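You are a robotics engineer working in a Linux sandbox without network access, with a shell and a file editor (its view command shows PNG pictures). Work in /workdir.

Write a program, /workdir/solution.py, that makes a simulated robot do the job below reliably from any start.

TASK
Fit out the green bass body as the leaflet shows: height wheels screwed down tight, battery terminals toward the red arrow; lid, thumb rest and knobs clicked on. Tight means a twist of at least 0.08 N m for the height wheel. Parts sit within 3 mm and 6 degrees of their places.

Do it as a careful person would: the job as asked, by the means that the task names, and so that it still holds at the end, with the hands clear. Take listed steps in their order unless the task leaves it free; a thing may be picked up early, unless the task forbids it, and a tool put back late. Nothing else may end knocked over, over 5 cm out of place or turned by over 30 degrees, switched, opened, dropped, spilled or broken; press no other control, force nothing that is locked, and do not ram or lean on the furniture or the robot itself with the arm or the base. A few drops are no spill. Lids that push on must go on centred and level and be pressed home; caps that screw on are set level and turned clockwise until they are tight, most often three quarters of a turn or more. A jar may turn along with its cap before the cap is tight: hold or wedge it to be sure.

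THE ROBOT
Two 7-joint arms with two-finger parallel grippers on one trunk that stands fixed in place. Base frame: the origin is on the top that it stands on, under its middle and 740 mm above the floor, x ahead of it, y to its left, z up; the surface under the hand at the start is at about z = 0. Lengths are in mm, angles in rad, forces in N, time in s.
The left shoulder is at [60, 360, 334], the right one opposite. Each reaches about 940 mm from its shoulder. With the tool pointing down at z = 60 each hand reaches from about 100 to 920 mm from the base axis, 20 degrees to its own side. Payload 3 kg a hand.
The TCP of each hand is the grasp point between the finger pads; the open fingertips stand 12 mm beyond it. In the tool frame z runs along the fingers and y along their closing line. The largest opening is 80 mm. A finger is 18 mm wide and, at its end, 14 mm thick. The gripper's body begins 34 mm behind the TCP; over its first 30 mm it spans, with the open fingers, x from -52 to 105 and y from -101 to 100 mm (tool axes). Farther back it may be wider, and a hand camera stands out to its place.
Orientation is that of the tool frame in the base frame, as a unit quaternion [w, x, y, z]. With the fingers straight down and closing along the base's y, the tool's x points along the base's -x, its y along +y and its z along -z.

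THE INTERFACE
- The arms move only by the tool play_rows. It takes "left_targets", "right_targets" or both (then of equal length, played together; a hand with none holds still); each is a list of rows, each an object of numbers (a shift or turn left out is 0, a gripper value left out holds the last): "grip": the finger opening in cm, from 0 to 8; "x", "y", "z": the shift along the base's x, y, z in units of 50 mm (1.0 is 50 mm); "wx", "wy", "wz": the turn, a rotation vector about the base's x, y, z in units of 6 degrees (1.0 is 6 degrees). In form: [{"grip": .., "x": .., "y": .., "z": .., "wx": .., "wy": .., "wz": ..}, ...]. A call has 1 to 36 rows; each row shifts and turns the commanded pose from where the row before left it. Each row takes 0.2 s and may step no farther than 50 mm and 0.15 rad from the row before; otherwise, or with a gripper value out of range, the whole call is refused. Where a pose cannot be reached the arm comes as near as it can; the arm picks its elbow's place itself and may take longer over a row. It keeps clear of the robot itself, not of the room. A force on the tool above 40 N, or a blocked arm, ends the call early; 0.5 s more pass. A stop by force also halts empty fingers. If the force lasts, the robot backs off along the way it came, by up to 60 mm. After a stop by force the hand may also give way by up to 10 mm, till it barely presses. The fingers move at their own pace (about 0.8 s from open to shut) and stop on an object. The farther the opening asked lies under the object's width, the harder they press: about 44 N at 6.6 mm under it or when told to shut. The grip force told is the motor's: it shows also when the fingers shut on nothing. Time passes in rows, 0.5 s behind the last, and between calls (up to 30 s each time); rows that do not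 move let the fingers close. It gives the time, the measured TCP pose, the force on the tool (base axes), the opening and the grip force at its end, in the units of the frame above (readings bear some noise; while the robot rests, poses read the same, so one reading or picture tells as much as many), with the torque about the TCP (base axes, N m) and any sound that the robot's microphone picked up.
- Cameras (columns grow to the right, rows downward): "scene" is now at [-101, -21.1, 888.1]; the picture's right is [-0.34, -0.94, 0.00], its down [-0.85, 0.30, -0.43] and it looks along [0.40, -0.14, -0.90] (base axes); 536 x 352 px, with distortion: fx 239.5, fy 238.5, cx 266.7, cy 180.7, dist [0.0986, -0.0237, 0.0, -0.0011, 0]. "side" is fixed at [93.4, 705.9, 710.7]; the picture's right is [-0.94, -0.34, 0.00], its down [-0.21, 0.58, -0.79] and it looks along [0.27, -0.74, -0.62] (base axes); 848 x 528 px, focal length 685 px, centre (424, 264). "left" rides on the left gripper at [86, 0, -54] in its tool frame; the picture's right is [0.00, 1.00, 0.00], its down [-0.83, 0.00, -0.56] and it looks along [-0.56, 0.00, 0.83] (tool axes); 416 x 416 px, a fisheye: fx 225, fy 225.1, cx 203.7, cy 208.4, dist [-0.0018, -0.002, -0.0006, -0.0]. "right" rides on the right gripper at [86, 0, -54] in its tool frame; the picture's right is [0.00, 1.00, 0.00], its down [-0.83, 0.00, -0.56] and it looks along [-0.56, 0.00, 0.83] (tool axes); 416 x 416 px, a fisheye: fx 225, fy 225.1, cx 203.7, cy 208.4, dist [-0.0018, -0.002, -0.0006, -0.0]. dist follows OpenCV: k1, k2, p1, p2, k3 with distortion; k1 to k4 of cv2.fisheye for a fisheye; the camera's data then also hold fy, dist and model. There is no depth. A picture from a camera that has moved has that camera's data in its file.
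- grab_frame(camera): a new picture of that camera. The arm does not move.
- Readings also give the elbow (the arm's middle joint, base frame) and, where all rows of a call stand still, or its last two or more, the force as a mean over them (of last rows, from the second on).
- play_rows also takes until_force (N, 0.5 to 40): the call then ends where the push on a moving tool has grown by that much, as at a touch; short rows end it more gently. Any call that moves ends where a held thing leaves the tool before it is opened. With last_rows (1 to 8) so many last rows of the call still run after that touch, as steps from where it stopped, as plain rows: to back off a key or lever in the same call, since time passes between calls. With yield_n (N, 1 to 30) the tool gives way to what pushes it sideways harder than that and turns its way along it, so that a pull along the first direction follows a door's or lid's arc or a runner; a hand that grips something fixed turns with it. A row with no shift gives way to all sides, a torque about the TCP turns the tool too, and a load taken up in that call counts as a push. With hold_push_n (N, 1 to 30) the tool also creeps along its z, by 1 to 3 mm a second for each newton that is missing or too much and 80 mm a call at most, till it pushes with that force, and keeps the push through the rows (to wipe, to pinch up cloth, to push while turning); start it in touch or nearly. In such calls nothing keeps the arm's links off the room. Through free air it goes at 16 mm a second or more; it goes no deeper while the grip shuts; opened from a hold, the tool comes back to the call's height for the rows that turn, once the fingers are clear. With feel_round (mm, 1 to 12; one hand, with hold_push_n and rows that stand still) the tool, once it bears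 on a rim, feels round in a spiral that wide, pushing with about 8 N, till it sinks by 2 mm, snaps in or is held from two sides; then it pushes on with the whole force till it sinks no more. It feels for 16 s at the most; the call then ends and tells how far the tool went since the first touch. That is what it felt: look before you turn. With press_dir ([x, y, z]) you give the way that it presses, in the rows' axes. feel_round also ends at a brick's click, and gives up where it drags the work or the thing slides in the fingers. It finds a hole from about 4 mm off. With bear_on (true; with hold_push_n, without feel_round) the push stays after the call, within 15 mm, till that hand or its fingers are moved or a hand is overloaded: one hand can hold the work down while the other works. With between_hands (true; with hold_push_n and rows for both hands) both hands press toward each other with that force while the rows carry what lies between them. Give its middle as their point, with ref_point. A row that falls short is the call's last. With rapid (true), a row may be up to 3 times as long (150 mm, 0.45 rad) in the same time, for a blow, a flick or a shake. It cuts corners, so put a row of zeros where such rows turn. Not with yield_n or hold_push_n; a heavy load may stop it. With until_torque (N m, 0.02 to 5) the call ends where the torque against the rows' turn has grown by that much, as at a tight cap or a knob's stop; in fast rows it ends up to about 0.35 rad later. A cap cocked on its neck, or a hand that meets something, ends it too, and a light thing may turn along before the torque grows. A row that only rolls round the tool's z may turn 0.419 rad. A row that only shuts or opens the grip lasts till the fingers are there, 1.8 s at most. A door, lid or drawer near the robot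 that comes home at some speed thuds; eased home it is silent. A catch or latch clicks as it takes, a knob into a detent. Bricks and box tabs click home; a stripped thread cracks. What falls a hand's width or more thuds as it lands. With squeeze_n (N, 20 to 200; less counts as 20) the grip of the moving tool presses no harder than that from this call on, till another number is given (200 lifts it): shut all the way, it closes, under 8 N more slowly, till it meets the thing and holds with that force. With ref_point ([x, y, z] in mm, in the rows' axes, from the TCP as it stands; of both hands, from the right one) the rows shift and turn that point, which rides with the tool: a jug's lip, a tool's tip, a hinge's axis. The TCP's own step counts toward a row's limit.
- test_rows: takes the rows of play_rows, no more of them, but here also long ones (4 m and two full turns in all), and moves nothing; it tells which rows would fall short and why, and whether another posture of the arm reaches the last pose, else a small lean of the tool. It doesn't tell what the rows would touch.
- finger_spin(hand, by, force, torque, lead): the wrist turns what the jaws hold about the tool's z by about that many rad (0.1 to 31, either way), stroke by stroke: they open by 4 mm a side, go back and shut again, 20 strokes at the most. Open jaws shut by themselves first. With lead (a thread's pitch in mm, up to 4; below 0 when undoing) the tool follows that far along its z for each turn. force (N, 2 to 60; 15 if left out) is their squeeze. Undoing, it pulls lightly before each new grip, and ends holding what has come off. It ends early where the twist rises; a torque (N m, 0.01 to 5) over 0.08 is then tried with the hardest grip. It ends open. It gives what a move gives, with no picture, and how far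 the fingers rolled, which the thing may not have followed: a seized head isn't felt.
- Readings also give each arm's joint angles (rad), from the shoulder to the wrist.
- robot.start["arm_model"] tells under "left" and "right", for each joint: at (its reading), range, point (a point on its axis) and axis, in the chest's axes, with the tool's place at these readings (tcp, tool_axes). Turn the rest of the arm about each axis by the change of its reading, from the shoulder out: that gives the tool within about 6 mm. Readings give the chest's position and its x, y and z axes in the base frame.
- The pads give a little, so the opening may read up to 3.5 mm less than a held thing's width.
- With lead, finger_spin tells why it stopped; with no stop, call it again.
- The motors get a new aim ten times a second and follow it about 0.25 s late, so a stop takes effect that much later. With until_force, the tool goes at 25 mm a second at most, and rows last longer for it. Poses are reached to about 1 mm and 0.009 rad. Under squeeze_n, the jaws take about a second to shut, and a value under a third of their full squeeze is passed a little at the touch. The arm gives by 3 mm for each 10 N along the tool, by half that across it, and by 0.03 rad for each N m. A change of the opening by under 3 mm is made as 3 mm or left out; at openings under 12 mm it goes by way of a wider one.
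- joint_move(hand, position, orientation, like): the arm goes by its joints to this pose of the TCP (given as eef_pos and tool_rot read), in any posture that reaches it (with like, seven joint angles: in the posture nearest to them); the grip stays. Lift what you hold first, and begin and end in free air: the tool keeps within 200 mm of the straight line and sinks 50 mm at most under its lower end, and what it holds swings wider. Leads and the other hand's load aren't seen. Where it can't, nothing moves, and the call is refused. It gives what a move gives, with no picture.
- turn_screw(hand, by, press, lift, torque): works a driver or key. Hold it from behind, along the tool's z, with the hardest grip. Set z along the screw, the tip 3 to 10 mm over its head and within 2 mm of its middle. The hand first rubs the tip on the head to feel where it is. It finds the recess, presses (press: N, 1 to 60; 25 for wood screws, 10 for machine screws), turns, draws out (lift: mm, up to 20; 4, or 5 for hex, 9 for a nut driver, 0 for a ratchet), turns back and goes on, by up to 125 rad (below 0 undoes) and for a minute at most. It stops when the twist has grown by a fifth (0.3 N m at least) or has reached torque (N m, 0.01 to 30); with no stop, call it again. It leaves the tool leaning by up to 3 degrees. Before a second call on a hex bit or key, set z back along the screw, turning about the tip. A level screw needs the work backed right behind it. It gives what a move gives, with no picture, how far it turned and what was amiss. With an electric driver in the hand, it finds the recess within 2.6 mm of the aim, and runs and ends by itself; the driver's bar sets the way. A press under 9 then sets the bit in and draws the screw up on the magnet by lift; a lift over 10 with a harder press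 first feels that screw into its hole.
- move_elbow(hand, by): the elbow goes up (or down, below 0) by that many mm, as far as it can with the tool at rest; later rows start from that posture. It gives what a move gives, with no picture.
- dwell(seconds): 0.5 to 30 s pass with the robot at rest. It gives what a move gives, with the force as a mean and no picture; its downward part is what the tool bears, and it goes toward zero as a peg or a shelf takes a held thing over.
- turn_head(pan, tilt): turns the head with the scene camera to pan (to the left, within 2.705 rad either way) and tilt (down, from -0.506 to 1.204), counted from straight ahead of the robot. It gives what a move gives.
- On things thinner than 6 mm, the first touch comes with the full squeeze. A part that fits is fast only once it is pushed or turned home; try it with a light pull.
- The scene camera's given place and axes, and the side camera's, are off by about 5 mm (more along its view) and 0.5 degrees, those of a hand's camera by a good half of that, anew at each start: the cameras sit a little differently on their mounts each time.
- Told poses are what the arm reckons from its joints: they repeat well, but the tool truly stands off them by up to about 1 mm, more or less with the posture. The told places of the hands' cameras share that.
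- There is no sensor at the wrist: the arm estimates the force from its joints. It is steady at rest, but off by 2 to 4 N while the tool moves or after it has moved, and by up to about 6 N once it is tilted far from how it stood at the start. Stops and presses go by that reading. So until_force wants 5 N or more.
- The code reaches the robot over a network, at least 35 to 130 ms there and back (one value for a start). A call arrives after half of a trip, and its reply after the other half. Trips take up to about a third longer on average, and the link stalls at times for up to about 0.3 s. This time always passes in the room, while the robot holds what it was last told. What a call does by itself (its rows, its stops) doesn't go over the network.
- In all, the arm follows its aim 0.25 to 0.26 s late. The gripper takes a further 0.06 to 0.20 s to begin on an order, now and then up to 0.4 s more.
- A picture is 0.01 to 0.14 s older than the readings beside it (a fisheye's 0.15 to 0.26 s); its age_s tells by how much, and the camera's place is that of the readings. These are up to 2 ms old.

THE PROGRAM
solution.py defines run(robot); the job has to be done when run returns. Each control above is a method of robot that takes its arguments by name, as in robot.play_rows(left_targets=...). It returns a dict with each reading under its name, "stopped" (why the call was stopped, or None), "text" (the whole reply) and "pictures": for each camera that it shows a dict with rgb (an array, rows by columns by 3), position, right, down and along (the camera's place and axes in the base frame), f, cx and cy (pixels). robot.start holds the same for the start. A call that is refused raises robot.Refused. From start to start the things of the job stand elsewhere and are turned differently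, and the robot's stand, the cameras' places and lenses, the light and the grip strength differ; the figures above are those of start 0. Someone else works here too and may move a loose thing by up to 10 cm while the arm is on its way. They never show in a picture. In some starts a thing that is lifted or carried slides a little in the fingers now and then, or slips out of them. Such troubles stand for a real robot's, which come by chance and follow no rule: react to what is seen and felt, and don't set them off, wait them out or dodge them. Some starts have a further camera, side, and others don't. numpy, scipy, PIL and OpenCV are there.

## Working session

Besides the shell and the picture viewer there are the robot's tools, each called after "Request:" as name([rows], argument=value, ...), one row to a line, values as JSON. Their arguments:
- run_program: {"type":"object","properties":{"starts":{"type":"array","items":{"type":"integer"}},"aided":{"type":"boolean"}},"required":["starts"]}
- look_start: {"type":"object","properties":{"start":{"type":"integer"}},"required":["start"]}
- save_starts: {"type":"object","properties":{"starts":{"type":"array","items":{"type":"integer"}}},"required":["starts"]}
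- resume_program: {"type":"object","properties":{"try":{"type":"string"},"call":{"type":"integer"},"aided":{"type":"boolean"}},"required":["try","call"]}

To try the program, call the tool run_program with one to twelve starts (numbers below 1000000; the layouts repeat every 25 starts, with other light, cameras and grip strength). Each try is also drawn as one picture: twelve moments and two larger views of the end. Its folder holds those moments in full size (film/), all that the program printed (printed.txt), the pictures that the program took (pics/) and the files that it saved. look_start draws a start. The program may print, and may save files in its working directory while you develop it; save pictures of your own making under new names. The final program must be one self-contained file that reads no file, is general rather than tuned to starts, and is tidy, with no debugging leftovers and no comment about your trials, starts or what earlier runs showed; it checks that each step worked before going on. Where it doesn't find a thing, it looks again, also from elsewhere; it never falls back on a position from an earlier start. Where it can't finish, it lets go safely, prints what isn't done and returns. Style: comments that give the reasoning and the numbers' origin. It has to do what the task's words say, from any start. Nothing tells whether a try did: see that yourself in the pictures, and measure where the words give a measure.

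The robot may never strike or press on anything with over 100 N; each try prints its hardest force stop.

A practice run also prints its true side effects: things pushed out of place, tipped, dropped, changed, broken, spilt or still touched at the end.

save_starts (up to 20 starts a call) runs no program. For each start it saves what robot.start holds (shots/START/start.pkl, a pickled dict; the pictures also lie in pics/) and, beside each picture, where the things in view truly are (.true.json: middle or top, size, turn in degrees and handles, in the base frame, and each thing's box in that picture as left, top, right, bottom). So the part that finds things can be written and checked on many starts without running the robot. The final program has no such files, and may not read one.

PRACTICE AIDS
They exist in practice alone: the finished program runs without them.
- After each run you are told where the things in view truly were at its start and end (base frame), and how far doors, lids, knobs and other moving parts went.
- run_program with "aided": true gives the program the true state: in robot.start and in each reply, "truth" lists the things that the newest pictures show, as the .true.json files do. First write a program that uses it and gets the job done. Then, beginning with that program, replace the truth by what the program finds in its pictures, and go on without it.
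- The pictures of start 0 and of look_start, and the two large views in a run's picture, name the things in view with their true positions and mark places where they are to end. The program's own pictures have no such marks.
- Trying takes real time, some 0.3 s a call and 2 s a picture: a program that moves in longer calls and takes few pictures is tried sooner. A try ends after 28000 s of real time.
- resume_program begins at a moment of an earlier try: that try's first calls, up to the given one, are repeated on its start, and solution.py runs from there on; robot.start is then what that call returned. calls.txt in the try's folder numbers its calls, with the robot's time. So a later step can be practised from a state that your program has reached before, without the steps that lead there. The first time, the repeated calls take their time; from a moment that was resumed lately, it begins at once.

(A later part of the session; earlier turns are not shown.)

```bash
cd /workdir/dev; wc -l src/*; cat src/60_job.py
```

```text
    10 src/00_head.py
   277 src/10_base.py
   168 src/15_parts.py
   125 src/20_room.py
   193 src/30_fit.py
   300 src/35_find.py
   333 src/40_move.py
   259 src/45_holds.py
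   227 src/50_survey.py
   583 src/60_job.py
  2475 total


# ---------------------------------------------------------------- the job

DROPPED_IN = (PAD, BATTERY)


class Seat:
    """Where a part goes, in the body's frame, and how. The heights are those of its underside:
    at `entry` it first meets the body or a pin, and at `rest` it is let go, turned or pressed on."""

    def __init__(self, kind, x, y, z, yaw, entry, rest=None, click=False):
        self.kind, self.pose, self.click = kind, lying(x, y, z, yaw), click
        self.entry, self.rest = entry - z, 0.0 if rest is None else rest - z
        self.play = 4.0 if kind in DROPPED_IN else 2.0  # how far off a part may show that lies in it
        self.fastened = click or kind is WHEEL


# The leaflet's order. The fingers don't fit into the cavities, so pads and battery are let go with
# the fingertips 1 mm over the body, well inside their cavities. A wheel stands on its thread at
# about 50 mm. The battery's x points to its terminals, and the red arrow to the body's -y.
SEATS = ([Seat(PAD, 0, y, 26, 0, 45, rest=42) for _, y, _, _ in CAVITIES[:2]]
         + [Seat(PICKUP, 0, y, 37, 0, 45) for _, y, _, _ in CAVITIES[:2]]
         + [Seat(WHEEL, x, y, 45, 0, 67, rest=50) for x, y, _, _ in POSTS]
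         + [Seat(BRIDGE, 0, 121.1, 53, 0, 67)]
         + [Seat(SADDLE, x, 121.1, 59, 0, 64) for x in POCKETS]
         + [Seat(THUMB_REST, 78, -1, 45, 90, 53, rest=46, click=True), Seat(TAILPIECE, 0, 177.3, 45, 0, 60)]
         + [Seat(BATTERY, 104.1, 105.5, 26, -90, 45, rest=37.5), Seat(LID, 104.1, 104, 44, 90, 47, rest=45, click=True)]
         + [Seat(kind, x, y, 47, 0, 57.7, rest=48, click=True)
            for kind, (x, y, _, _) in zip((BLACK_KNOB, BLACK_KNOB, CHROME_KNOB, CHROME_KNOB), SHAFTS)])


class Job:
    def __init__(self, robot):
        self.room = Room()
        self.arms = Arms(robot, self.room)
        self.survey = Survey(self.arms, self.room)
        self.planner = Planner(self.arms, self.room)
        self.hand = "right"
        self.todo = list(SEATS)
        self.lost = []  # things that have to be looked for
        self.misfits = 0  # how often the present seat has not taken a part
        self.seen_off = np.eye(4)  # where the held part shows against its model, as it was gripped

    def fit(self, seat):
        """Gets one part into its seat, whatever has to be put right on the way."""
        troubled, self.misfits = False, 0
        for attempt in range(30):
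            if attempt % 10 == 0:
                self.planner.barred.clear()
            try:
                if troubled:
                    self.free_hand()
                troubled = False
                self.find_lost()
                if self.misfits > 3:
                    break
                if seat not in self.todo:
                    return
                plan = self.next_plan(seat)
                if plan.drag is not None:
                    self.drag(plan)
                elif self.take(plan):
                    if plan.hold.plain:
                        self.put(plan.thing, seat)
                    else:
                        self.set_down(plan.frees)
            except Trouble as why:
                print(f"{seat.kind.name}: {why}")
                troubled = True
        raise Hopeless(f"the {seat.kind.name} would not go into its place")

    def loose(self, kind=None):
        return [thing for thing in self.room.things if thing.seat is None and kind in (None, thing.kind.upright)]

    def tick_off(self, thing, seat, pose):
        thing.pose, thing.seat, thing.fell = self.room.body @ pose, pose, False
        self.todo.remove(seat)

    def next_plan(self, seat):
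        """The best plan that the robot agrees to; close to its own body it knows better than the model here."""
        for _ in range(40):
            plan = self.best_plan(seat)
            self.arms.park(OTHER[plan.hand])
            if all(self.arms.can_reach(plan.hand, tool) for tool in (plan.end, plan.way[0])):
                break
            note("ORACLE", plan.hand, plan.thing.place[:2].round(), plan.cost, plan.hold.plain, plan.drag)
            self.planner.bar(plan.hand, plan.way[-1])
        return plan

    def best_plan(self, seat):
        """The way to take a part for this seat; failing that, to move one or its neighbour into the open."""
        # A fallen part may be in the way of the others, so it goes first. From the body it goes by way of the table.
        things = [thing for thing in self.loose(seat.kind) if thing.fell] or self.loose(seat.kind)
        seat_cost = self.seat_cost(seat)
        plans = [self.planner.choose(thing, proper_holds(thing.kind), seat_cost) for thing in things
                 if thing.kind is not seat.kind or not thing.fell]
        if not any(plan and plan.cost < EASY for plan in plans):
            plans += [self.plan_to_free(thing) for thing in things]
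        if not any(plans):
            plans = [plan for thing in things for plan in self.plans_to_make_room(thing)]
        if not any(plans):
            raise NoWay(f"no hand can get at the {seat.kind.name}")
        return min(filter(None, plans), key=lambda plan: plan.cost)

    def plan_to_free(self, thing, but=()):
        """A pinch is surer than a drag, so that is tried only where no pinch is comfortable."""
        plan = self.planner.choose(thing, awkward_holds(thing), but=but)
        if (not plan or plan.cost > 4) and not thing.on_body:
            drag = self.planner.choose_drag(thing, but)
            if drag and (not plan or drag.cost + 2 < plan.cost):
                plan = drag
        if plan:
            plan.cost += 2.8 + 4 * thing.moves
        return plan

    def plans_to_make_room(self, thing):
        """Plans to move the neighbours within a hand's length; best one that alone is in the way."""
        for other in self.loose():
            if other is not thing and length(other.place - thing.place) < 190:
                plan = self.plan_to_free(other)
                if plan:
                    plan.frees = thing
                    plan.cost += length(other.place - thing.place) / 20 + (0 if self.plan_to_free(thing, [other]) else 20)
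                    yield plan

    # -- taking and moving loose parts

    def lose(self, thing):
        """Strikes a part from the list, to be looked for; gives the trouble to raise."""
        self.room.things.remove(thing)
        self.lost.append(thing)
        return Trouble(f"the {thing.kind.name} is no longer where it was")

    def miss(self, thing):
        """The same for a part that a hand has gone for in vain; what looks like it there is trusted less from now on."""
        self.room.missed.append(copy(thing))
        return self.lose(thing)

    def find_again(self, shots, thing, span=0.0, swing=24):
        """A part's pose as it shows from close by. It is looked for within its own length, and `span` more."""
        kind, before = thing.kind, thing.pose
        span += max(kind.size[0] / 2, 16)
        guesses = [pose for _, pose in islice(part_matches(shots[-1:], kind, before, span, swing, 1.0), 3)]
        if kind is SADDLE:
            guesses.append(next(part_matches(shots[-1:], kind, before @ lying(0, 0, 0, 90), span, 45, 1.0))[1])
        guesses = [before] + [pose for pose in guesses if self.room.things_gap(pose[:3, 3] + UP, [thing]) > 0]
        score, pose = max((judge(shots, kind, guess, by_colour=False) for guess in guesses), key=lambda found: found[0])
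        note("find_again", kind.name, score, (inverse(before) @ pose)[:2, 3], yaw_of(inverse(before) @ pose))
        # Off the wood, one picture of a fallen part tells less than those that it was found in.
        if score < (0.35 if thing.fell else LIKELY):
            raise self.miss(thing)
        return pose if score >= LIKELY else before

    def approach(self, plan):
        """Brings the hand to just short of a part. Tells whether the plan still holds."""
        arms, hand, thing, hold = self.arms, plan.hand, plan.thing, plan.hold
        self.hand = hand
        if arms.opening(hand) < 78:
            arms.grip(hand, 80)
        try:
            arms.travel(hand, plan.way[0], plan.joints)
            shots = [arms.look(hand)]
            before, thing.pose = thing.pose, self.find_again(shots, thing)
            if not alike(before, thing.pose, 5, 15) or slack(self.room, plan.way[-1:], hold.opening, thing)[0] < -1:
                return False
            if not arms.can_follow(hand, [*plan.way[1:], plan.end]):
                raise NoWay(f"the {hand} arm can't get down to the {thing.kind.name} that way")
        except NoWay:
            self.planner.bar(hand, plan.way[-1])
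            raise
        if not hold.plain:
            arms.slide(hand, plan.way[0], grip=hold.opening)
            return True
        arms.slide(hand, plan.way[2], plan.way[3], step=20, grip=hold.opening)
        # The last look is too slanted to measure from, but shows whether the part has been moved meanwhile.
        now = self.find_again(shots + [arms.look(hand)], thing)
        if alike(now, thing.pose, 4, 8):
            return True
        thing.pose = now
        arms.shift(hand, 40 * UP)
        return False

    def come_down(self, plan, goal):
        """Goes on to a pose by the part, and backs off if the hand meets something on the way."""
        arms, hand = self.arms, plan.hand
        start = arms.aim[hand]
        # The fingertips end within 2 mm of the table, so the last rows are short.
        back = unit((start - goal)[:3, 3])
        arms.slide(hand, *(shifted(goal, left * back) for left in (3, 2, 1, 0)), step=4, until_force=10)
        if length((arms.tool(hand) - goal)[:3, 3]) > 3:
            note("met", (arms.tool(hand) - goal)[:3, 3], arms.force(hand), arms.state["stopped"])
            arms.slide(hand, start, step=10)
            self.planner.bar(hand, plan.way[-1])
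            raise self.miss(plan.thing)

    def take(self, plan):
        """Grips a part and lifts it. Tells whether that was done, or the plan has to be made anew."""
        arms, hand, thing = self.arms, plan.hand, plan.thing
        if not self.approach(plan):
            return False
        self.come_down(plan, plan.way[-1])
        # The pad is foam: the lightest grip leaves it its shape.
        arms.grip(hand, 0, squeeze_n=20 if thing.kind is PAD else 200)
        short = plan.hold.span - arms.opening(hand)
        note("grip", thing.kind.name, arms.opening(hand), arms.state[hand + "_grasp_force"])
        # Pad and battery give a little, and a fallen saddle's three sizes are too alike to be sure of.
        give = 9 if thing.kind is PAD else 4.5 if thing.kind.upright is BATTERY else 1.9
        if not -1.2 - 2.7 * thing.fell < short < give + 2.7 * thing.fell:
            arms.grip(hand, plan.hold.opening)
            arms.slide(hand, plan.way[-2], step=10)
            raise self.miss(thing)
        # The jaws have squared the part, and centred it between them.
        place = carry(inverse(arms.tool(hand)), thing.place) * [1, 0, 1]
        thing.in_hand = frame(place, plan.hold.way[-1][:3, :3].T)
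        thing.top = thing.in_hand[:3, :3] @ thing.kind.up
        arms.load[hand], arms.held_at[hand] = thing, arms.opening(hand)
        if plan.hold.plain and thing.kind not in DROPPED_IN:
            seen, _ = fit_held(arms.look(hand).unscreened(), thing.kind, thing.in_hand, (1.5, 0.5, 0.1), (3, 2, 2))
            self.seen_off = inverse(thing.in_hand) @ seen
        arms.shift(hand, 45 * UP, step=12)
        if plan.hold.release is not None:
            thing.kind, thing.in_hand = thing.kind.upright, inverse(plan.hold.release)
        return True

    def drag(self, plan):
        arms, hand, thing = self.arms, plan.hand, plan.thing
        if not self.approach(plan):
            return
        self.come_down(plan, shifted(plan.way[-1], 2.5 * UP))
        # The arm gives 3 mm for each 10 N, so an aim 3.5 mm under the top presses with about 11 N.
        arms.slide(hand, shifted(plan.way[-1], -3.5 * UP), step=2, pressing=True)
        # Friction stays well under twice that; more means that the part has jammed, as foam can.
        arms.shift(hand, plan.drag, step=2, until_force=22)
        arms.shift(hand, 14 * UP, step=5)
        arms.shift(hand, -35 * plan.way[-1][:3, 2], grip=80)
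        before, thing.pose = thing.pose, shifted(thing.pose, plan.drag / 2)
        thing.pose = self.find_again([arms.look(hand)], thing, length(plan.drag) / 2, 90)
        note("dragged", plan.drag, (thing.pose - before)[:3, 3])
        if alike(before, thing.pose, 4, 15):
            self.planner.bar(hand, before @ plan.hold.way[-1])

    def set_down(self, away_from=None):
        """Lays the held part on open table, or else back where it came from."""
        arms, hand = self.arms, self.hand
        thing = arms.load[hand]
        seat_cost = self.seat_cost(next(seat for seat in self.todo if seat.kind is thing.kind.upright))
        thing.moves, early = thing.moves + 1, 0.0
        for tries_left in reversed(range(5)):
            spot = self.planner.free_spot(hand, thing, seat_cost, away_from) if tries_left else None
            tool = (spot or [thing.pose])[0] @ inverse(thing.in_hand)
            above = shifted(tool, 45 * UP)
            try:
                if spot:
                    arms.travel(hand, above, spot[1])
                elif not np.allclose(arms.tool(hand), above, atol=0.5, rtol=0.1):
                    arms.reach(hand, [above, tool])
                # The part may have slid in the fingers, so it can touch down early.
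                arms.slide(hand, shifted(tool, 12 * UP), step=4, until_force=8)
                arms.slide(hand, shifted(tool, -UP), step=1.5, until_force=6)
            except NoWay:
                self.planner.bar(hand, tool)
                continue
            # Much too early, it has met something; but not twice at the same height.
            before, early = early, (arms.tool(hand) - tool)[2, 3]
            down = early < 8 or abs(early - before) < 1.5
            note("set", tool[:2, 3], early)
            if not (down and spot):
                self.planner.bar(hand, tool)
            if down:
                pose = tool @ thing.in_hand
                self.let_go(hand, 14)
                thing.pose = pose
                arms.shift(hand, 10 * UP - 35 * tool[:3, 2])
                if thing.fell:
                    self.lose(thing)
                return
            arms.slide(hand, above, step=10)
        raise Trouble(f"the {thing.kind.name} could not be set down")

    def let_go(self, hand, wider):
        """Takes the press off the held part and opens the jaws by `wider`."""
        arms = self.arms
        thing, arms.load[hand] = arms.load[hand], None
        thing.pose, thing.in_hand, thing.top = arms.tool(hand) @ thing.in_hand, None, arms.tool(hand)[:3, :3] @ thing.top
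< truncated lines 297-310 >
...king hand empty and into free air."""
        arms, hand = self.arms, self.hand
        thing = arms.load[hand]
        if thing is not None and not arms.holds(hand):
            self.let_go(hand, 14)
            thing.fell, thing.top = True, None
            self.lose(thing)
        self.rise(hand)
        if arms.load[hand] is not None:
            self.set_down()

    def find_lost(self):
        """Gets the list of things right again."""
        while self.lost:
            thing, kind = self.lost[0], self.lost[0].kind.upright
            self.arms.grip(self.hand, 80)
            if not thing.fell:
                # Whoever moves things here moves them by 10 cm at the most.
                self.survey.search([thing.place], 110)
            if self.survey.missing(kind) and not self.fell_into_seat(thing):
                self.take_up(kind, thing.place, thing.top)
            self.lost.pop(0)
        if self.todo and not self.loose(self.todo[0].kind):
            self.survey.search([], 0)
            if not self.loose(self.todo[0].kind):
                self.take_up(self.todo[0].kind, self.room.body[:3, 3])

    def take_up(self, kind, place, top=None):
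        """Finds a part that may have fallen, and lists it; as fitted, if it lies in a seat where that is all it has to do.
        A wheel is taken to lie the way that is nearer to where its `top` pointed."""
        thing = self.survey.find_fallen(kind, place)
        if thing is None:
            raise Hopeless(f"a {kind.name} is not to be found")
        if kind is WHEEL and top is not None and dot(thing.pose[:3, :3] @ thing.kind.up, top) < 0:
            thing.kind = WHEEL_ON_HEAD if thing.kind is WHEEL else thing.kind
            thing.pose, thing.fell = thing.pose @ lying(0, 0, 0, 180), True
        self.room.things.append(thing)
        for seat in self.todo:
            if not seat.fastened and self.lies_in(thing, seat):
                return self.tick_off(thing, seat, seat.pose)

    def lies_in(self, thing, seat):
        off = inverse(self.room.body @ seat.pose) @ thing.pose
        return (thing.kind is seat.kind and length(off[:3, 3]) < seat.play + 1 and off[2, 2] > 0.998
                and abs(wrap(yaw_of(off), 360 if seat.kind is BATTERY else 180)) < 6)

    def fell_into_seat(self, thing):
        """A part that fell over its seat may be in it, which a look from straight above shows best. If so, it is
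        listed: pad and battery as fitted, the others as loose, since that look doesn't tell how deep they are in."""
        kind = thing.kind.upright
        for seat in self.todo if thing.fell else ():
            found = Thing(kind, self.room.body @ shifted(seat.pose, seat.fastened * seat.rest * UP))
            if seat.kind is kind and length((found.place - thing.place)[:2]) < 40 and not self.room.times_missed(found):
                if self.shows_in(seat):
                    found.fell = True
                    self.room.things.append(found)
                    if kind in DROPPED_IN:
                        self.tick_off(found, seat, seat.pose)
                    return True
        return False

    def shows_in(self, seat):
        """Whether the empty hand's camera sees a part in this seat from above."""
        arms, hand = self.arms, self.hand
        arms.park(OTHER[hand])
        in_hand = inverse(plain_holds(seat.kind)[0].way[-1])
        for hold in (in_hand, in_hand @ lying(0, 0, 0, 180)):
            _, joints, pose = self.seat_way(hand, seat, hold, arms.joints(hand))
            if joints is not None:
                arms.travel(hand, self.over(self.survey.body[hand] @ pose @ inverse(hold)), joints)
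                shot = arms.look(hand)
                goal = shifted(self.seat_frame(shot, hand, seat) @ pose, seat.fastened * seat.rest * UP)
                return shows_seated(shot, seat.kind, goal, seat.play)
        return False

    def stand_back(self):
        """Lets go of what may still be held, and takes both hands out of the way."""
        arms = self.arms
        try:
            self.free_hand()
        except Trouble as why:
            print(f"The {self.hand} hand lets go where it is: {why}")
        for hand in (self.hand, OTHER[self.hand]):
            try:
                if arms.load[hand] is not None:
                    arms.shift(hand, (TIP - arms.aim[hand][2, 3]) * UP, step=4, until_force=7)
                    self.let_go(hand, 14)
                self.rise(hand)
                arms.park(hand)
            except Trouble as why:
                print(f"The {hand} arm stays where it is: {why}")

    # -- fitting parts

    def seat_way(self, hand, seat, in_hand, near=None):
        """The cost, the posture and the seat's frame for the best of the ways that a part fits."""
        best = (np.inf, None, None)
        for swing in (0,) if seat.kind is BATTERY else range(0, 360, 30 if seat.kind.round else 180):
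            pose = seat.pose @ lying(0, 0, 0, swing)
            tool = self.survey.body[hand] @ pose @ inverse(in_hand)
            cost, joints = self.arms.posture(hand, [self.over(tool), shifted(tool, seat.rest * UP)], near)
            cost += self.planner.doubt(hand, tool)
            if seat.kind is WHEEL:
                # Folded up close to its base, an arm wanders by several millimetres as it spins.
                cost += max(370 - length((tool[:3, 3] - SHOULDER[hand])[:2]), 0) / 10
            if cost < best[0]:
                best = cost, joints, pose
        return best

    @staticmethod
    def above(tool):
        return shifted(tool, (OVER_BODY - tool[2, 3]) * UP)

    @staticmethod
    def over(tool):
        """Beyond and above a pose at a seat, where the camera sees the seat from nearly straight above."""
        return shifted(tool, turn("z", yaw_of(tool)) @ [60, 0, OVER_BODY - tool[2, 3]])

    def seat_cost(self, seat):
        """Gives a function: how much worse a hand with a hold works at this seat than the best one would.

        Feeling a part into place takes an easy posture, so strain counts threefold there."""
        def key(hold):
            return seat.kind is BATTERY and abs(yaw_of(hold.way[-1])) > 90

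        holds = {key(hold): hold for hold in plain_holds(seat.kind)}
        costs = {(hand, way): self.seat_way(hand, seat, inverse(hold.way[-1]))[0]
                 for hand in HANDS for way, hold in holds.items()}
        least = min(*costs.values(), 20)
        return lambda hand, hold: 3 * (costs[hand, key(hold)] - least)

    def seat_frame(self, shot, hand, seat):
        """The body's frame, as this picture has it round the seat."""
        body = self.survey.body[hand]
        fitted = [thing for thing in self.room.things if thing.seat is not None]
        solids = {thing: carry(body @ thing.seat, thing.kind.corners) for thing in fitted}
        found, share = fit_body([shot], body, seat.pose[:3, 3], list(solids.values()))
        note("body", (inverse(body @ seat.pose) @ found @ seat.pose)[:3, 3], share)
        if seat.kind is SADDLE:
            # The pockets leave a saddle 0.4 mm a side, less than the bridge has on its posts.
            bridge = next(thing for thing in fitted if thing.kind is BRIDGE)
            saddles = [solids[thing] for thing in fitted if thing.kind is SADDLE]
            pose, share = fit_part([shot], BRIDGE, found @ bridge.seat, solids=saddles)
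            note("bridge", (inverse(found @ bridge.seat) @ pose)[:3, 3], share)
            found = pose @ inverse(bridge.seat)
        return found

    def put(self, thing, seat):
        """Takes the held part to its seat, makes it fast there and lets go."""
        arms, hand, kind = self.arms, self.hand, thing.kind
        _, joints, pose = self.seat_way(hand, seat, thing.in_hand, arms.joints(hand))
        if joints is None:
            raise NoWay(f"the {hand} arm can't reach the seat")
        tool = self.survey.body[hand] @ pose @ inverse(thing.in_hand)
        over = self.over(tool)
        try:
            arms.travel(hand, over, joints)
            if not arms.can_follow(hand, [self.above(tool), shifted(tool, seat.rest * UP)]):
                raise NoWay(f"the {hand} arm can't get down to the seat that way")
        except NoWay:
            self.planner.bar(hand, tool)
            raise
        for attempt in range(3):
            shot = arms.look(hand)
            slide = 0 if kind in DROPPED_IN else slide_in_hand(shot.unscreened(), kind, thing.in_hand @ self.seen_off)
            if slide: note("SLID", kind.name, slide)
            goal = self.seat_frame(shot, hand, seat) @ pose
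            tool = goal @ inverse(thing.in_hand)
            # The last 7 mm are felt, which leaves room for a slide after that look.
            arms.slide(hand, self.above(tool), shifted(tool, (seat.entry + slide + 7) * UP), step=15)
            snaps = arms.snaps
            if self.insert(seat, tool, slide, attempt > 0) and (not seat.click or self.click_on(tool, snaps)):
                break
            arms.slide(hand, self.above(arms.aim[hand]), over, step=10)
        else:
            # It may not be the right way up after all, so it is to be looked at once it is back on the table.
            self.planner.bar(hand, tool)
            thing.fell, self.misfits = True, self.misfits + 1
            raise Trouble("it would not go home")
        note("in at", (inverse(tool) @ arms.tool(hand))[:2, 3], "yaw", yaw_of(tool) - yaw_of(self.room.body))
        self.let_go(hand, 12)
        if kind is WHEEL and not self.screw_down(goal):
            thing.kind, thing.pose, thing.top = WHEEL_ON_HEAD, self.room.body @ pose, -UP
            thing.fell, self.misfits = True, self.misfits + 1
            raise Trouble("it finds no thread, so it is to be turned over")
        self.tick_off(thing, seat, pose)
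        arms.slide(hand, self.above(arms.aim[hand]), step=12)
        # A snap or the twist has proved what is fastened. The rest may have jumped as the jaws opened.
        if not seat.fastened:
            arms.slide(hand, self.over(tool), grip=80)
            if not shows_seated(arms.look(hand), kind, goal, seat.play):
                self.check_again(thing, seat)

    def check_again(self, thing, seat):
        """Looks at a fitted part from all sides, and opens its seat again if it shows elsewhere."""
        self.room.things.remove(thing)
        try:
            score, found = self.survey.inspect(seat.kind, thing.place, 40)
            if score >= SURE and not self.lies_in(found, seat):
                thing = found
                self.todo.insert(0, seat)
        finally:
            self.room.things.append(thing)

    def insert(self, seat, tool, slide, hunt):
        """Lowers the held part into its seat, and feels for the way in if it catches. Tells whether it is in.

        A part that has slid down in the fingers by `slide` may touch down that much sooner."""
        arms, hand = self.arms, self.hand
        # An aim 1.5 mm too deep makes sure of the touch, with under 5 N.
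        bottom = tool[2, 3] + seat.rest - (0 if seat.kind in DROPPED_IN else 1.5)
        # Heights are right to about 1 mm. What is pressed or screwed home only has to be well on its pin.
        allowed = slide + max(1.6, (seat.entry - seat.rest) / 2 if seat.click else 3 if seat.kind is WHEEL else 0)

        def goes_in():
            if arms.aim[hand][2, 3] > bottom + 1:
                arms.shift(hand, (bottom - arms.aim[hand][2, 3]) * UP, step=1.2, until_force=7)
            short = arms.tool(hand)[2, 3] - tool[2, 3] - seat.rest
            note("down", short, (inverse(tool) @ arms.tool(hand))[:2, 3], arms.force(hand), bool(arms.state["stopped"]))
            return short < allowed

        if goes_in():
            return True
        arms.shift(hand, 0 * UP, hold_push_n=8, feel_round=3)
        if goes_in():
            return True
        for x, y in ((0.8, 0), (-0.8, 0), (0, 0.7), (0, -0.7), (1.6, 0), (-1.6, 0)) if hunt else ():
            start = shifted(tool @ lying(x, y, 0), (seat.entry + slide + 2) * UP)
            arms.slide(hand, shifted(arms.aim[hand], max((start - arms.aim[hand])[2, 3], 2) * UP), start, step=4)
            if goes_in():
                return True
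        return False

    def click_on(self, tool, snaps):
        """Presses harder by steps of 4 N till the part snaps home, and tells whether it did.

        The stiffest part needs 26 N. An aim 11.5 mm beyond the tool presses with 35 N."""
        arms, hand, trace = self.arms, self.hand, []
        for _ in range(15):
            trace.append((round(float((arms.tool(hand) - tool)[2, 3]), 1), round(float(arms.force(hand)[2]))))
            if arms.snaps > snaps or (arms.tool(hand) - arms.aim[hand])[2, 3] > 11.5:
                break
            arms.shift(hand, -1.3 * UP, until_force=40)
            if arms.state["stopped"]:
                break
        note("press", trace, arms.snaps > snaps)
        arms.shift(hand, (arms.tool(hand) - arms.aim[hand])[2, 3] * UP, step=4)
        return arms.snaps > snaps

    def screw_down(self, goal):
        """Spins a wheel down its post till it takes 0.15 N m, nearly twice what is asked. Tells whether it did."""
        arms, hand, rolled, tight = self.arms, self.hand, 0.0, 0
        for _ in range(24):
            try:
                # The hand wanders from stroke to stroke, so it is set back after every half turn. With the
                # fingertips 4 mm over the body they have the wheel all its way down, and touch nothing else.
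                if arms.opening(hand) < WHEEL.size[0] + 5:
                    arms.grip(hand, WHEEL.size[0] + 12)
                arms.aim[hand] = arms.tool(hand)
                on_post = tool_at(goal[:3, 3] + (TIP + 4) * UP, yaw_of(arms.tool(hand)))
                arms.slide(hand, on_post, step=4, grip=WHEEL.size[0] + 12)
                reply = arms.call("finger_spin", hand=hand, by=3.5, force=15, torque=0.15, lead=1.25)
            except Trouble as why:
                print(f"height wheel: {why}")
                continue
            arms.aim[hand] = arms.tool(hand)
            rolled += reply["fingers rolled"]
            note("spin", (arms.tool(hand) - goal)[:3, 3], rolled, (reply["stopped"] or "")[:30], arms.opening(hand))
            # The thread is four turns long. A stop much sooner has to come twice.
            tight = tight + 1 if "twist" in (reply["stopped"] or "") else 0
            if tight > (rolled < 20) or rolled > 50:
                break
        return tight > 0


def run(robot):
    job = Job(robot)
    try:
        job.survey.begin()
        while job.todo:
            job.fit(job.todo[0])
    except Exception as why:  # whatever ends the job, the hands still have to let go and get clear
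        print(f"Stopped: {why}. Not fitted: " + ", ".join(seat.kind.name for seat in job.todo))
    if job.room.body is not None:
        job.stand_back()
```

```bash
cd /workdir/dev; cat src/50_survey.py; sed -n 292,312p src/60_job.py
```

```text
# ---------------------------------------------------------------- looking over the bench

class Survey:
    """Finds out where everything is, and keeps the room's list of things up to date."""

    def __init__(self, arms, room):
        self.arms, self.room = arms, room
        self.body = {}  # the body's frame as each arm reckons it; the two differ by up to 3 mm

    def missing(self, kind):
        return kind.count - sum(thing.kind.upright is kind for thing in self.room.things)

    def begin(self):
        leaflet = self.find_bench()
        shots = []
        for hand in HANDS:
            self.calibrate(hand)
            cells = self.table_cells()
            side = self.look_over(hand, cells, 240)
            wood = [shot.colours(cells[in_view(carry(inverse(shot.pose), cells))]) for shot in side]
            self.arms.wood[hand] = tint(np.vstack(wood))
            shots += side
        share, middle = fit_leaflet(shots, self.room.body, leaflet)
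        if share > 0.35:
            self.room.leaflet = middle + np.array([-1, 1]) * (LEAFLET_HALF + 1)
        self.search(self.take_stock(shots), 0)

    def find_bench(self):
        """Finds the body and the leaflet with the head's camera."""
        arms, best = self.arms, (-1.0, None)
        for pan in (0.0, -0.35, 0.35):
            arms.call("turn_head", pan=pan, tilt=1.1)
            best = max(best, find_body(arms.look("scene")), key=lambda found: found[0])
            if best[0] > 0.15:
                break
        if best[0] < 0.08:
            raise Trouble("the bass body is not to be seen")
        self.room.body = best[1]
        for hand in HANDS:
            arms.park(hand)
        shot = arms.look("scene")
        self.room.body = max(best, find_body(shot), key=lambda found: found[0])[1]
        score, middle = find_leaflet(shot, self.room.body)
        if score > 0.4:
            self.room.leaflet = middle + np.array([-1, 1]) * (LEAFLET_HALF + 15)
        return middle

    def calibrate(self, hand):
        """Looks at the body from four sides and from higher up; that tells the camera's mount."""
        arms, room = self.arms, self.room
        arms.park(OTHER[hand])
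        way = 1 if hand == "right" else -1
        for swing in (0, 25, -25):
            shots = []
            for side, height in ((40, 230), (-90, 135), (0, 135), (90, 135), (170, 135)):
                middle = carry(room.body, (-10, 60, 0))
                out = middle - SHOULDER[hand]
                yaw = np.degrees(np.arctan2(out[1], out[0])) + way * side + swing
                try:
                    arms.reach(hand, [tool_at(middle + turn("z", yaw) @ [45, 0, height], yaw)])
                except NoWay:
                    continue
                shots.append(arms.look(hand))
            if len(shots) < 3:
                continue
            # The head's camera may be 20 mm off, which is more than the edge fit takes up.
            guess = max((next(matches([shot], room.body, BODY_RIMS, 40, range(-8, 9), 1.5)) for shot in shots),
                        key=lambda found: found[0])[1]
            body, mount, share = calibrate(shots, guess)
            if share > 0.55:
                room.body, self.body[hand], arms.mount[hand] = body, body, mount
                return
        raise Trouble(f"the {hand} camera can't make out the body's edges")

    def table_cells(self, and_body=False):
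        """Points over the bare table, and over the body and its mat if wanted."""
        cells = plane(np.arange(-335, 361, 25.0), np.arange(-600, 616, 25.0), 8).reshape(-1, 3)
        inner = and_body & (np.abs(cells[:, :2]) <= MAT).all(1)
        cells[beside_body(cells) < 0, 2] += BODY_TOP
        cells = carry(self.room.body, cells)
        return cells[(self.room.open_table(cells) | inner) & (cells[:, 0] > -10)]

    def spare(self, tool):
        """How far the open hand at a pose is from all that is fixed."""
        room, shell = self.room, carry(tool, HAND_OPEN[:, :3])
        gaps = np.minimum.reduce([room.furniture_gap(shell), room.stand_gap(shell), room.fittings_gap(shell)])
        return (gaps - HAND_OPEN[:, 3]).min()

    def views(self, hand, cells, height):
        """Poses and postures for a few pictures that show all these cells, as far as they can be seen."""
        arms, room, spacing = self.arms, self.room, 0.3 * height
        aims = np.unique(np.round(cells / spacing) * spacing * [1, 1, 0], axis=0)
        tools = []
        for yaw, lean in product(range(0, 360, 30), (-15, 10)):
            camera = tool_at((0, 0, 0), yaw, lean) @ MOUNT
            ray = camera[:3, :3] @ FREE_VIEW
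            tools += [tool_at(aim + ray * height / ray[2] - camera[:3, 3], yaw, lean) for aim in aims]
        seen = np.array([carry(inverse(tool @ MOUNT), cells) for tool in tools])
        shown = in_view(seen) & (length(seen) < 1.35 * height)
        views, unseen, checked = [], np.ones(len(cells), bool), {}
        # Always the view that adds most; whether the arm can take it is worked out only then.
        while True:
            gain = (shown & unseen).sum(1)
            k = gain.argmax()
            if gain[k] <= len(cells) // 200:
                return views
            if k in checked:
                unseen &= ~shown[k]
                views.append((tools[k], checked[k]))
                continue
            cost, checked[k] = arms.posture(hand, [tools[k]]) if self.spare(tools[k]) > 20 else (np.inf, None)
            shown[k] &= cost < 2
            if shown[k].any():
                shown[k, shown[k]] = room.sight(carry(tools[k], MOUNT[:3, 3]), cells[shown[k]], arms.links(hand, checked[k]))

    def look_over(self, hand, cells, height):
        """Pictures of those of the cells that lie on this hand's side."""
        cells = cells[(cells[:, 1] > 0) == (hand == "left")]
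        if not len(cells):
            return []
        self.arms.park(OTHER[hand])
        return self.take_views(hand, self.views(hand, cells, height))

    def look_with_both(self, cells, height):
        """Pictures of these cells; the hand that is out already goes first."""
        hands = sorted(HANDS, key=lambda hand: np.abs(self.arms.joints(hand) - PARKED[hand])[:6].max() < 0.1)
        return [shot for hand in hands for shot in self.look_over(hand, cells, height)]

    def take_views(self, hand, views):
        arms, shots = self.arms, []
        while views:
            nearest = np.argmin([np.abs(joints - arms.joints(hand)).max() for _, joints in views])
            try:
                arms.travel(hand, *views.pop(nearest))
            except NoWay:
                continue
            shots.append(arms.look(hand))
        return shots

    def take_stock(self, shots):
        """Strikes out the loose things that these pictures don't bear out, and adds the missing ones
        that they show. Gives the places where a missing one only might be."""
        room, doubts = self.room, []
        for thing in [thing for thing in room.things if thing.seat is None and not thing.fell]:
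            showing = [shot for shot in shots if shows(shot, room, thing.kind, thing.pose)]
            if showing and judge(showing, thing.kind, thing.pose)[0] < LIKELY:
                room.things.remove(thing)
        # Big parts first, since an end or a corner of one may pass for a small part.
        for kind in sorted(KINDS, key=lambda kind: -kind.size[0]):
            for score, thing in sightings(shots, room, kind) if self.missing(kind) else ():
                if self.missing(kind) and room.things_gap(thing.footprint()).min() > -1:
                    if score > SURE:
                        room.things.append(thing)
                    elif score > DOUBTFUL:
                        doubts.append(thing.place)
        return doubts

    def search(self, places, radius):
        """Looks for what is missing: round these places, then at doubtful spots, then everywhere."""
        cells = self.table_cells()
        for height in (200, 160, 230, 160, 170):
            if not any(self.missing(kind) for kind in KINDS):
                return
            if height in (230, 170):
                wanted = cells
            elif len(places):
                wanted = cells[cdist(cells[:, :2], np.array(places)[:, :2]).min(1) < radius + 25]
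            else:
                continue
            places, radius = self.take_stock(self.look_with_both(wanted, height))[:6], 0

    # -- parts that have fallen

    def views_round(self, hand, place):
        """Up to four views from different sides that show the flanks of a part at this place as well as its top."""
        arms, room, options, views = self.arms, self.room, [], []
        low = OVER_BODY if beside_body(carry(inverse(room.body), place)) < 60 else 75
        for yaw in range(0, 360, 30):
            for extra, (ahead, height) in enumerate(((10, low), (45, low + 10), (0, low + 50), (-20, low + 90))):
                tool = tool_at(place * [1, 1, 0] + turn("z", yaw) @ [ahead, 0, height], yaw)
                cost, joints = arms.posture(hand, [tool]) if self.spare(tool) > 10 else (np.inf, None)
                if cost < 3 and room.sight(carry(tool, MOUNT[:3, 3]), place[None] + 8 * UP, arms.links(hand, joints))[0]:
                    options.append((cost + extra, yaw, tool, joints))
                    break
        for _, yaw, tool, joints in sorted(options, key=lambda option: option[0]):
            if all(abs(wrap(yaw - yaw_of(other))) > 75 for other, _ in views):
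                views.append((tool, joints))
        return views

    def inspect(self, kind, place, span):
        """Looks at one place from all sides, for a part of this kind within `span` of it. Gives score and thing."""
        views, best = {hand: self.views_round(hand, place) for hand in HANDS}, (0, None)
        for hand in sorted(HANDS, key=lambda hand: (len(views[hand]) < 3, length(SHOULDER[hand] - place))):
            self.arms.park(OTHER[hand])
            if self.arms.opening(hand) < 78:
                self.arms.grip(hand, 80)
            shots = self.take_views(hand, views[hand])
            for slants in (FLAT, ASLANT):
                if shots and best[0] < SURE:
                    best = max([best, *fallen_fits(shots, self.room, kind, place, span, slants)], key=lambda fit: fit[0])
            if len(shots) > 1:
                break
        return best

    def spots(self, kind, place):
        """Yields the places to look for a part: where it fell, then what shows ever farther from there."""
        cells, tried = self.table_cells(and_body=True), [place]
        yield place
        for radius, height in ((110, 190), (260, 220), (2000, 230), (2000, 170)):
            shots = self.look_with_both(cells[length((cells - place)[:, :2]) < radius], height)
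            spots = [spot for spot in glimpses(shots, self.room, kind)
                     if length((spot - np.array(tried))[:, :2]).min() > 20][:3]
            tried += spots
            yield from spots

    def find_fallen(self, kind, place):
        """Looks for a part that may lie any way up, and on the body too. A doubtful fit may be one end of it."""
        fits = [(LIKELY, None)]
        for spot in self.spots(kind, place):
            fits.append(self.inspect(kind, spot, 40))
            if DOUBTFUL < fits[-1][0] < SURE and length((fits[-1][1].place - spot)[:2]) > 15:
                fits.append(self.inspect(kind, fits[-1][1].place, 40))
            if fits[-1][0] >= SURE:
                break
        return max(fits, key=lambda fit: fit[0])[1]
        """Takes a hand straight up to where it can travel from."""
        place = self.arms.aim[hand][:3, 3]
        height = OVER_BODY if beside_body(carry(inverse(self.room.body), place)) < 60 else 65
        if place[2] < height:
            self.arms.shift(hand, (height - place[2]) * UP, step=10)

    def free_hand(self):
        """Gets the working hand empty and into free air."""
        arms, hand = self.arms, self.hand
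        thing = arms.load[hand]
        if thing is not None and not arms.holds(hand):
            self.let_go(hand, 14)
            thing.fell, thing.top = True, None
            self.lose(thing)
        self.rise(hand)
        if arms.load[hand] is not None:
            self.set_down()

    def find_lost(self):
        """Gets the list of things right again."""
        while self.lost:
```

```bash
cd /workdir/dev; cat src/35_find.py
```

```text
# ---------------------------------------------------------------- finding things

def find_body(shot):
    """The body's frame to some 5 mm, from its three copper-coloured cavities in the green."""
    cell = 2.0
    xs, ys = np.arange(60, 640, cell), np.arange(-520, 520, cell)
    top = shot.colours(plane(xs, ys, BODY_TOP)) + 5
    redness = np.clip((top[..., 0] - top[..., 1]) / (top[..., 0] + top[..., 1]), -0.15, 0.25)
    patch = plane(np.arange(-90, 91) * cell, np.arange(-90, 91) * cell, 0)
    best = (-1.0, None)
    for yaw in range(-30, 31, 2):
        p = patch @ turn("z", yaw)
        inside = np.minimum.reduce([box_gap(p, (x - a / 2, y - b / 2, -99), (x + a / 2, y + b / 2, 99))
                                    for x, y, a, b in CAVITIES])
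        near = (inside < 24).astype(np.float32)
        pattern = (inside < 0) - np.float32((inside < 0).sum() / near.sum()) * near
        match = cv2.matchTemplate(redness, pattern / np.float32((inside < 0).sum()), cv2.TM_CCORR)
        _, score, _, (j, i) = cv2.minMaxLoc(match)
        if score > best[0]:
            best = (score, lying(xs[i + 90], ys[j + 90], 0, yaw))
    return best


def find_leaflet(shot, body):
    """How far the leaflet stands off the body's middle, from the steps at its two white sides."""
    ys = np.arange(-420.0, 420)
    up = np.linspace(0.05, 0.95, 40)[:, None, None]
    points = LEAFLET_FOOT + up * (LEAFLET_TOP - LEAFLET_FOOT) + ys[:, None] * np.array([0, 1, 0])
    white = np.log(shot.colours(carry(body, points))[..., 2] + 5)
    step = np.median(white[:, 10:] - white[:, :-10], 0)
    width = int(2 * LEAFLET_HALF)
    both = np.minimum(step[:-width], -step[width:]) + 0.3 * (step[:-width] - step[width:])
    return both.max(), ys[both.argmax() + 5] + LEAFLET_HALF


def fit_leaflet(shots, body, middle):
    """Trues that up with the hands' pictures, on the sides of its face and of the sheet that it stands on."""
    edges = np.array([(LEAFLET_FOOT + part * span + (0, side * LEAFLET_HALF, 1), unit(span), (0, side, 0))
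                      for span in (0.4 * (LEAFLET_TOP - LEAFLET_FOOT), np.array([150.0, 0, 0]))
                      for part in np.linspace(0.03, 1, 36) for side in (1, -1)])
    fits = [refine(shots, body @ lying(0, middle + by, 0), lambda eye: edges, (3, 6, 0.1, 1e-4, 1e-4, 1e-4),
                   (4, 3, 2), lambda shot: shot.rgb) for by in range(-16, 17, 4)]
    pose, share = max(fits, key=lambda fit: fit[1])
    return share, (inverse(body) @ pose)[1, 3]


def matches(shots, near, edges, span, yaws, cell, outline=None):
    """Yields the fits of level edges within `span` of the frame `near`: score and pose, the best first.
    With the corners of a solid for `outline`, its outline in each picture counts too.

    A picture is drawn flat onto the edges' plane, and each edge in it becomes a complex number
    of twice its direction, so that dark on light counts the same as light on dark."""
    level, radius, ahead = edges[0, 0, 2], length(edges[:, 0, :2]).max(), np.array([1, 1j, 0])
    size = cv2.getOptimalDFTSize(int(2 * (span + radius + (0 if outline is None else 15)) / cell) + 6)
    at, spectra = (np.arange(size) - size // 2) * cell, []
    for shot in shots:
        uv = shot.project(carry(near, plane(at, at, level)))
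        flat = sample(shot.smooth, uv)
        lines = (((cv2.Sobel(flat, -1, 0, 1) + 1j * cv2.Sobel(flat, -1, 1, 0)) / 8) ** 2).mean(-1)
        # Wood grain changes the brightness by some 2 % a millimetre, the edge of a part by 6 % or more.
        lines *= sample(shot.clear, uv, cv2.INTER_NEAREST) / (np.abs(lines) + (0.03 * cell) ** 2)
        spectra.append(fft.fft2(lines.astype(np.complex64)))
    best, best_yaw = np.full((size, size), -1, np.float32), np.zeros((size, size))
    for yaw in yaws:
        swing, total = np.exp(1j * np.radians(yaw)), 0
        for shot, spectrum in zip(shots, spectra):
            points, tangents = edges[:, 0], edges[:, 1]
            if outline is not None:
                eye = carry(inverse(near @ lying(0, 0, 0, yaw)), shot.eye)
                points, tangents, _ = np.moveaxis(np.concatenate([edges, silhouette(eye, outline)]), 1, 0)
                rays = (points - eye) / (points - eye)[:, 2:]
                points, tangents = points + rays * (level - points[:, 2:]), unit(tangents - rays * tangents[:, 2:])
            pattern, p = np.zeros((size, size), np.complex64), points @ ahead * swing / cell
            cells = tuple(np.round([p.real, p.imag]).astype(int) % size)
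            np.add.at(pattern, cells, -(tangents @ ahead * swing) ** 2)
            total = total + spectrum * fft.fft2(pattern).conj() / (len(points) * len(shots))
        score = fft.ifft2(total).real
        best_yaw[score > best] = yaw
        best = np.maximum(best, score)
    best[np.hypot(*np.meshgrid(at, at)) > span] = -1
    while True:
        _, score, _, (j, i) = cv2.minMaxLoc(best)
        yield score, near @ lying(at[i], at[j], 0, best_yaw[i, j])
        cv2.circle(best, (j, i), int((0.3 * radius + 4) / cell), -1, -1)


def headings(kind, swing, cell):
    """From one heading to the next, the part's ends move by a cell and a half."""
    steps = int(np.ceil(np.radians(swing) * kind.size[:2].max() / (3 * cell)))
    return np.arange(-steps, steps + 1) * swing / max(steps, 1)


def part_matches(shots, kind, near, span, swing, cell):
    return matches(shots, near, kind.top, span, headings(kind, 0 if kind.round else swing, cell), cell)


def solid_matches(shots, kind, near, span, slant):
    """Yields the fits of a part's whole outline, at any heading; `slant` is a turn out of the level."""
    cell, level = 1 + kind.size[0] / 200, slant[2, 2] == 1
    edges = kind.top @ slant.T
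    yaws = headings(kind, 180 if not level else 0 if kind.round else 90, cell)
    for score, pose in matches(shots, near, edges, span, yaws, cell, kind.corners @ slant.T):
        yield score, pose @ frame((0, 0, 0), slant)


def tint(colours):
    """The brightness, redness and blueness of the median of some colours, as logarithms."""
    red, green, blue = np.log(np.median(colours.reshape(-1, 3), 0) + 8)
    return np.array([green, red - green, blue - green])


def top_colours(shot, kind, pose):
    return shot.colours(carry(pose, plane(np.linspace(-0.38, 0.38, 15) * kind.size[0],
                                          np.linspace(-0.33, 0.33, 9) * kind.size[1], kind.top[0, 0, 2])))


def colour_score(shot, kind, pose, anywhere=False):
    """0 where a part has the colour of its kind, and less the farther it is off.

    The colour is taken against the wood round the part. For a part that may lie `anywhere`, it is taken
    against the wood as this camera has seen it before, which leaves the brightness less certain."""
    if anywhere:
        wood, spread = shot.wood - (0.25, 0, 0), np.hypot(kind.spread, (0.3, 0.02, 0.03))
    else:
        around = rim(0, 0, 0, kind.size[0] + 24, kind.size[1] + 24, 12)[:, 0]
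        wood, spread = tint(shot.colours(carry(pose, around))), kind.spread
    off = length((tint(top_colours(shot, kind, pose)) - wood - kind.colour) / spread)
    return -0.04 * max(off ** 2 - 3, 0)


def hollow_score(shots, kind, pose):
    """Above 0 where a part's groove or bores show dark as they would if it lay this way, below 0 where they don't."""
    if kind.hollow is None:
        return 0.0
    inside, beside, facing = kind.hollow
    # Seen at a slant, only half of a bore is dark.
    contrasts = [np.median(shade(shot, pose, beside)) - np.percentile(shade(shot, pose, inside), 20)
                 for shot in shots if dot(pose[:3, :3] @ facing, unit(shot.eye - pose[:3, 3])) > 0.35]
    return np.clip(np.mean(contrasts) - 0.3, -0.4, 0.5) if contrasts else 0.0


def shade(shot, pose, points):
    return np.log(shot.colours(carry(pose, points)).mean(-1) + 8)


def knurl_score(shot, kind, pose):
    """Above 0 where the knurl of a wheel or knob runs along the axis that it has if it lies this way, else below."""
    if not kind.upright.round:
        return 0.0
    middle, radius = kind.height / 2 * UP, kind.upright.radius
    eye = carry(inverse(pose), shot.eye) - middle
    out = spin(unit(eye - kind.up * dot(eye, kind.up)), kind.up, np.linspace(-0.8, 0.8, 21)[:, None])
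    along = np.linspace(-0.25, 0.2, int(kind.upright.height * 0.6))[:, None] * kind.upright.height * kind.up
    shades = shade(shot, pose, middle + radius * out + along)
    across, lengthwise = (np.mean(np.diff(shades, axis=axis) ** 2) for axis in (0, 1))
    return 0.4 * (across - lengthwise) / (across + lengthwise + 0.002)


def glint_score(shot, kind, pose):
    """Chrome mirrors what is round it, so its outline is faint; but its dome always shows a lamp's glint."""
    if kind.upright is not CHROME_KNOB:
        return 0.0
    blue = top_colours(shot, kind, pose)[..., 2] + 8
    return 0.45 * np.clip(2 * np.log(blue.max() / np.median(blue)) - 0.4, -0.4, 1)


def red_end_ahead(shots, pose):
    """The battery's pose, turned so that its x points to the red band by the terminals."""
    tops = [top_colours(shot, BATTERY, pose) for shot in shots]
    return pose if sum(tint(top[-3:])[1] - tint(top[:3])[1] for top in tops) > 0 else pose @ lying(0, 0, 0, 180)


def shows(shot, room, kind, pose):
    """Whether a picture shows nearly all of a part's top, and from near enough."""
    points = carry(pose, kind.top[::3, 0])
    clear = (sample(shot.clear, shot.project(points), cv2.INTER_NEAREST) > 0) & room.sight(shot.eye, points, shot.links)
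    return clear.mean() > 0.8 and length(shot.eye - pose[:3, 3]) < 370


# Parts score 1.0 to 1.8 from above and 0.7 or more at a slant. The best of all the shadows, knots
# and corners on the table stays under 0.8, and any one bare spot under 0.7.
SURE, LIKELY, DOUBTFUL = 0.95, 0.7, 0.6


def judge(shots, kind, pose, by_colour=True):
    """Fits a supposed part to pictures that show it, and gives a score with the fitted pose.

    The score adds up the share of the edges that lie where they should, how well those of the top
    run along the model's, and the colour. It is a little lower the fewer the pictures are."""
    pose, _ = fit_part(shots, kind, pose, reaches=(4, 3, 2, 2))
    scores = []
    for shot in shots:
        own, share = fit_part([shot], kind, pose, (0.7, 0.7, 0.3, 1e-3, 1e-3, 0.02), (2, 2))
        scores.append(share + next(part_matches([shot], kind, own, 1.5, 0, 1.0))[0] + glint_score(shot, kind, own)
                      + by_colour * colour_score(shot, kind, own))
    return np.mean(scores) - 0.15 / len(shots), red_end_ahead(shots, pose) if kind is BATTERY else pose


def sightings(shots, room, kind):
    """What may be parts of one kind on the free table: score and thing, the best first."""
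    guesses = []
    for shot in shots:
        near = lying(*(shot.eye + shot.aim)[:2] / 2, 0, yaw_of(room.body))
        for score, pose in islice(part_matches([shot], kind, near, 1.1 * shot.eye[2], 90, 1.5), 60):
            if score < 0.25:
                break
            if (room.open_table(pose[:3, 3]) and colour_score(shot, kind, pose) + glint_score(shot, kind, pose) > -0.8
                    and room.things_gap(pose[:3, 3] + UP) > 4):
                guesses.append((score, pose))
    found, tried = [], []
    for _, pose in sorted(guesses, key=lambda guess: -guess[0]):
        if len(tried) < 30 and all(length((pose - other)[:3, 3]) > 3 for other in tried):
            tried.append(pose)
            showing = [shot for shot in shots if shows(shot, room, kind, pose)]
            if showing:
                score, pose = judge(showing, kind, pose)
                found.append((score, Thing(kind, pose)))
    return sorted(found, key=lambda sighting: -sighting[0])


def may_lie_at(room, kind, pose):
    """Whether a loose part can be at this pose: not in mid air, nor inside the table, the body or another part."""
    a, b, _ = kind.size
    core = carry(pose, [(x * a, y * b, kind.shoulder / 2) for x in (-0.35, 0, 0.35) for y in (-0.25, 0.25)])
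    beside, lowest = beside_body(carry(inverse(room.body), core)), carry(pose, kind.corners)[:, 2].min()
    gap = min((thing.gap(core).min() for thing in room.things if thing.in_hand is None), default=np.inf)
    propped = min(beside.min(), gap) < 0.2 * a + 12
    # The cavities' floors are 26 mm over the table, and the mat is 3 mm thick.
    return gap > 0 and lowest > -4 and (core[beside < -4, 2] > 24).all() and (propped or pose[2, 3] < 5.5 and pose[2, 2] > 0.98)


def glimpses(shots, room, kind):
    """The places where a fallen part of one kind may be, the likeliest first."""
    guesses, places = [], []
    for shot, rest, level in product(shots, kind.rests, (0, BODY_TOP + 4)):
        near = lying(*(shot.eye + shot.aim)[:2] / 2, level)
        for score, pose in islice(part_matches([shot], rest, near, 1.1 * (shot.eye[2] - level), 90, 1.5), 40):
            beside = beside_body(carry(inverse(room.body), pose[:3, 3]))
            if (beside < 0) == (level > 0) and room.things_gap(carry(pose, 4 * UP)) > 0 and shows(shot, room, rest, pose):
                guesses.append((score + colour_score(shot, rest, pose, True) + glint_score(shot, rest, pose), pose[:3, 3]))
    for score, place in sorted(guesses, key=lambda guess: -guess[0]):
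        if score > 0.25 and all(length(place - other) > 20 for other in places):
            places.append(place)
    return places


FLAT, ASLANT = [np.eye(3)], [turn(axis, degrees) for axis in "xy" for degrees in (15, 30)]


def settle(shots, kind, pose):
    """Improves a rough pose in all six ways, by fits from either side of the best so far."""
    share = 0
    for step in np.tile(np.diag([6, 4, 4, 0.25, 0.12, 0.08]), (2, 1)):
        fits = [fit_part(shots, kind, nudged(pose, side * step), (4, 4, 4, 0.15, 0.1, 0.1), (6, 4, 3, 2)) for side in (1, -1)]
        pose, share = max((pose, share), *fits, key=lambda fit: fit[1])
    return pose


def fallen_fits(shots, room, kind, place, span, slants):
    """Yields the ways that a part may lie near one place, from pictures of it from all sides: score and thing."""
    def colour(rest, pose):
        return np.mean([colour_score(shot, rest, pose, True) for shot in shots])

    # It may lie in a cavity, on a fitted part or against the body's side.
    by_body = beside_body(carry(inverse(room.body), place)) < span + kind.size[0] / 2
    levels = range(2, 70, 6) if by_body else (0,) if slants is FLAT else (2, 8, 14)
    for rest in kind.rests:
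        guesses = [(score + colour(rest, pose), pose) for level, slant in product(levels, slants)
                   for score, pose in islice(solid_matches(shots, rest, lying(*place[:2], level), span, slant), 4)
                   if may_lie_at(room, rest, pose)]
        # The outline leaves open which way its top points, and that of a small part is all but square.
        swings = range(0, 180 if rest.up[2] else 360, 180 if rest.round or rest.size[0] > 30 else 90)
        for _, guess in sorted(guesses, key=lambda guess: -guess[0])[:3]:
            footprint = Thing(rest, guess).footprint()
            on_table = slants is FLAT and room.open_table(footprint).all() and room.things_gap(footprint).min() > 1
            if on_table:
                guess[2, 3] = 0
            for swing, aslant in product(swings, (True,) if slants is ASLANT else (False,) if on_table else (False, True)):
                pose, tilt = guess @ lying(0, 0, 0, swing), 0.1 if aslant else 1e-3
                if slants is ASLANT:
                    pose = settle(shots, rest, pose)
                pose, _ = fit_part(shots, rest, pose, (3, 3, 1e-3 if on_table else 3, tilt, tilt, 0.15))
                score, pose = judge(shots, rest, pose, by_colour=False)
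                note("fit", kind.name, rest.up, pose[:3, 3], yaw_of(pose), np.degrees(np.arccos(min(pose[2, 2], 1))), score, colour(rest, pose), hollow_score(shots, rest, pose))
                score += hollow_score(shots, rest, pose) + np.mean([knurl_score(shot, rest, pose) for shot in shots])
                thing = Thing(rest, pose)
                thing.fell = rest is not kind or not on_table
                # A tilt lets any model fit a little better, so it has to be earned.
                if may_lie_at(room, rest, pose):
                    yield score + colour(rest, pose) - 0.15 * aslant - 0.2 * room.times_missed(thing), thing


def shows_seated(shot, kind, pose, play):
    """Whether a picture shows a part's top where it is at this pose, to `play` mm and 6 degrees."""
    found, share = refine([shot], pose, lambda eye: kind.top, (3, 3, 0.2, 1e-3, 1e-3, 1e-3 if kind.round else 0.1),
                          (6, 4, 3, 2, 2), lambda shot: shot.rgb)
    note("SEATED", kind.name, (inverse(pose) @ found)[:3, 3], yaw_of(inverse(pose) @ found), share, colour_score(shot, kind, found, True))
    return alike(pose, found, play, 6) and share + colour_score(shot, kind, found, True) > 0.35
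```

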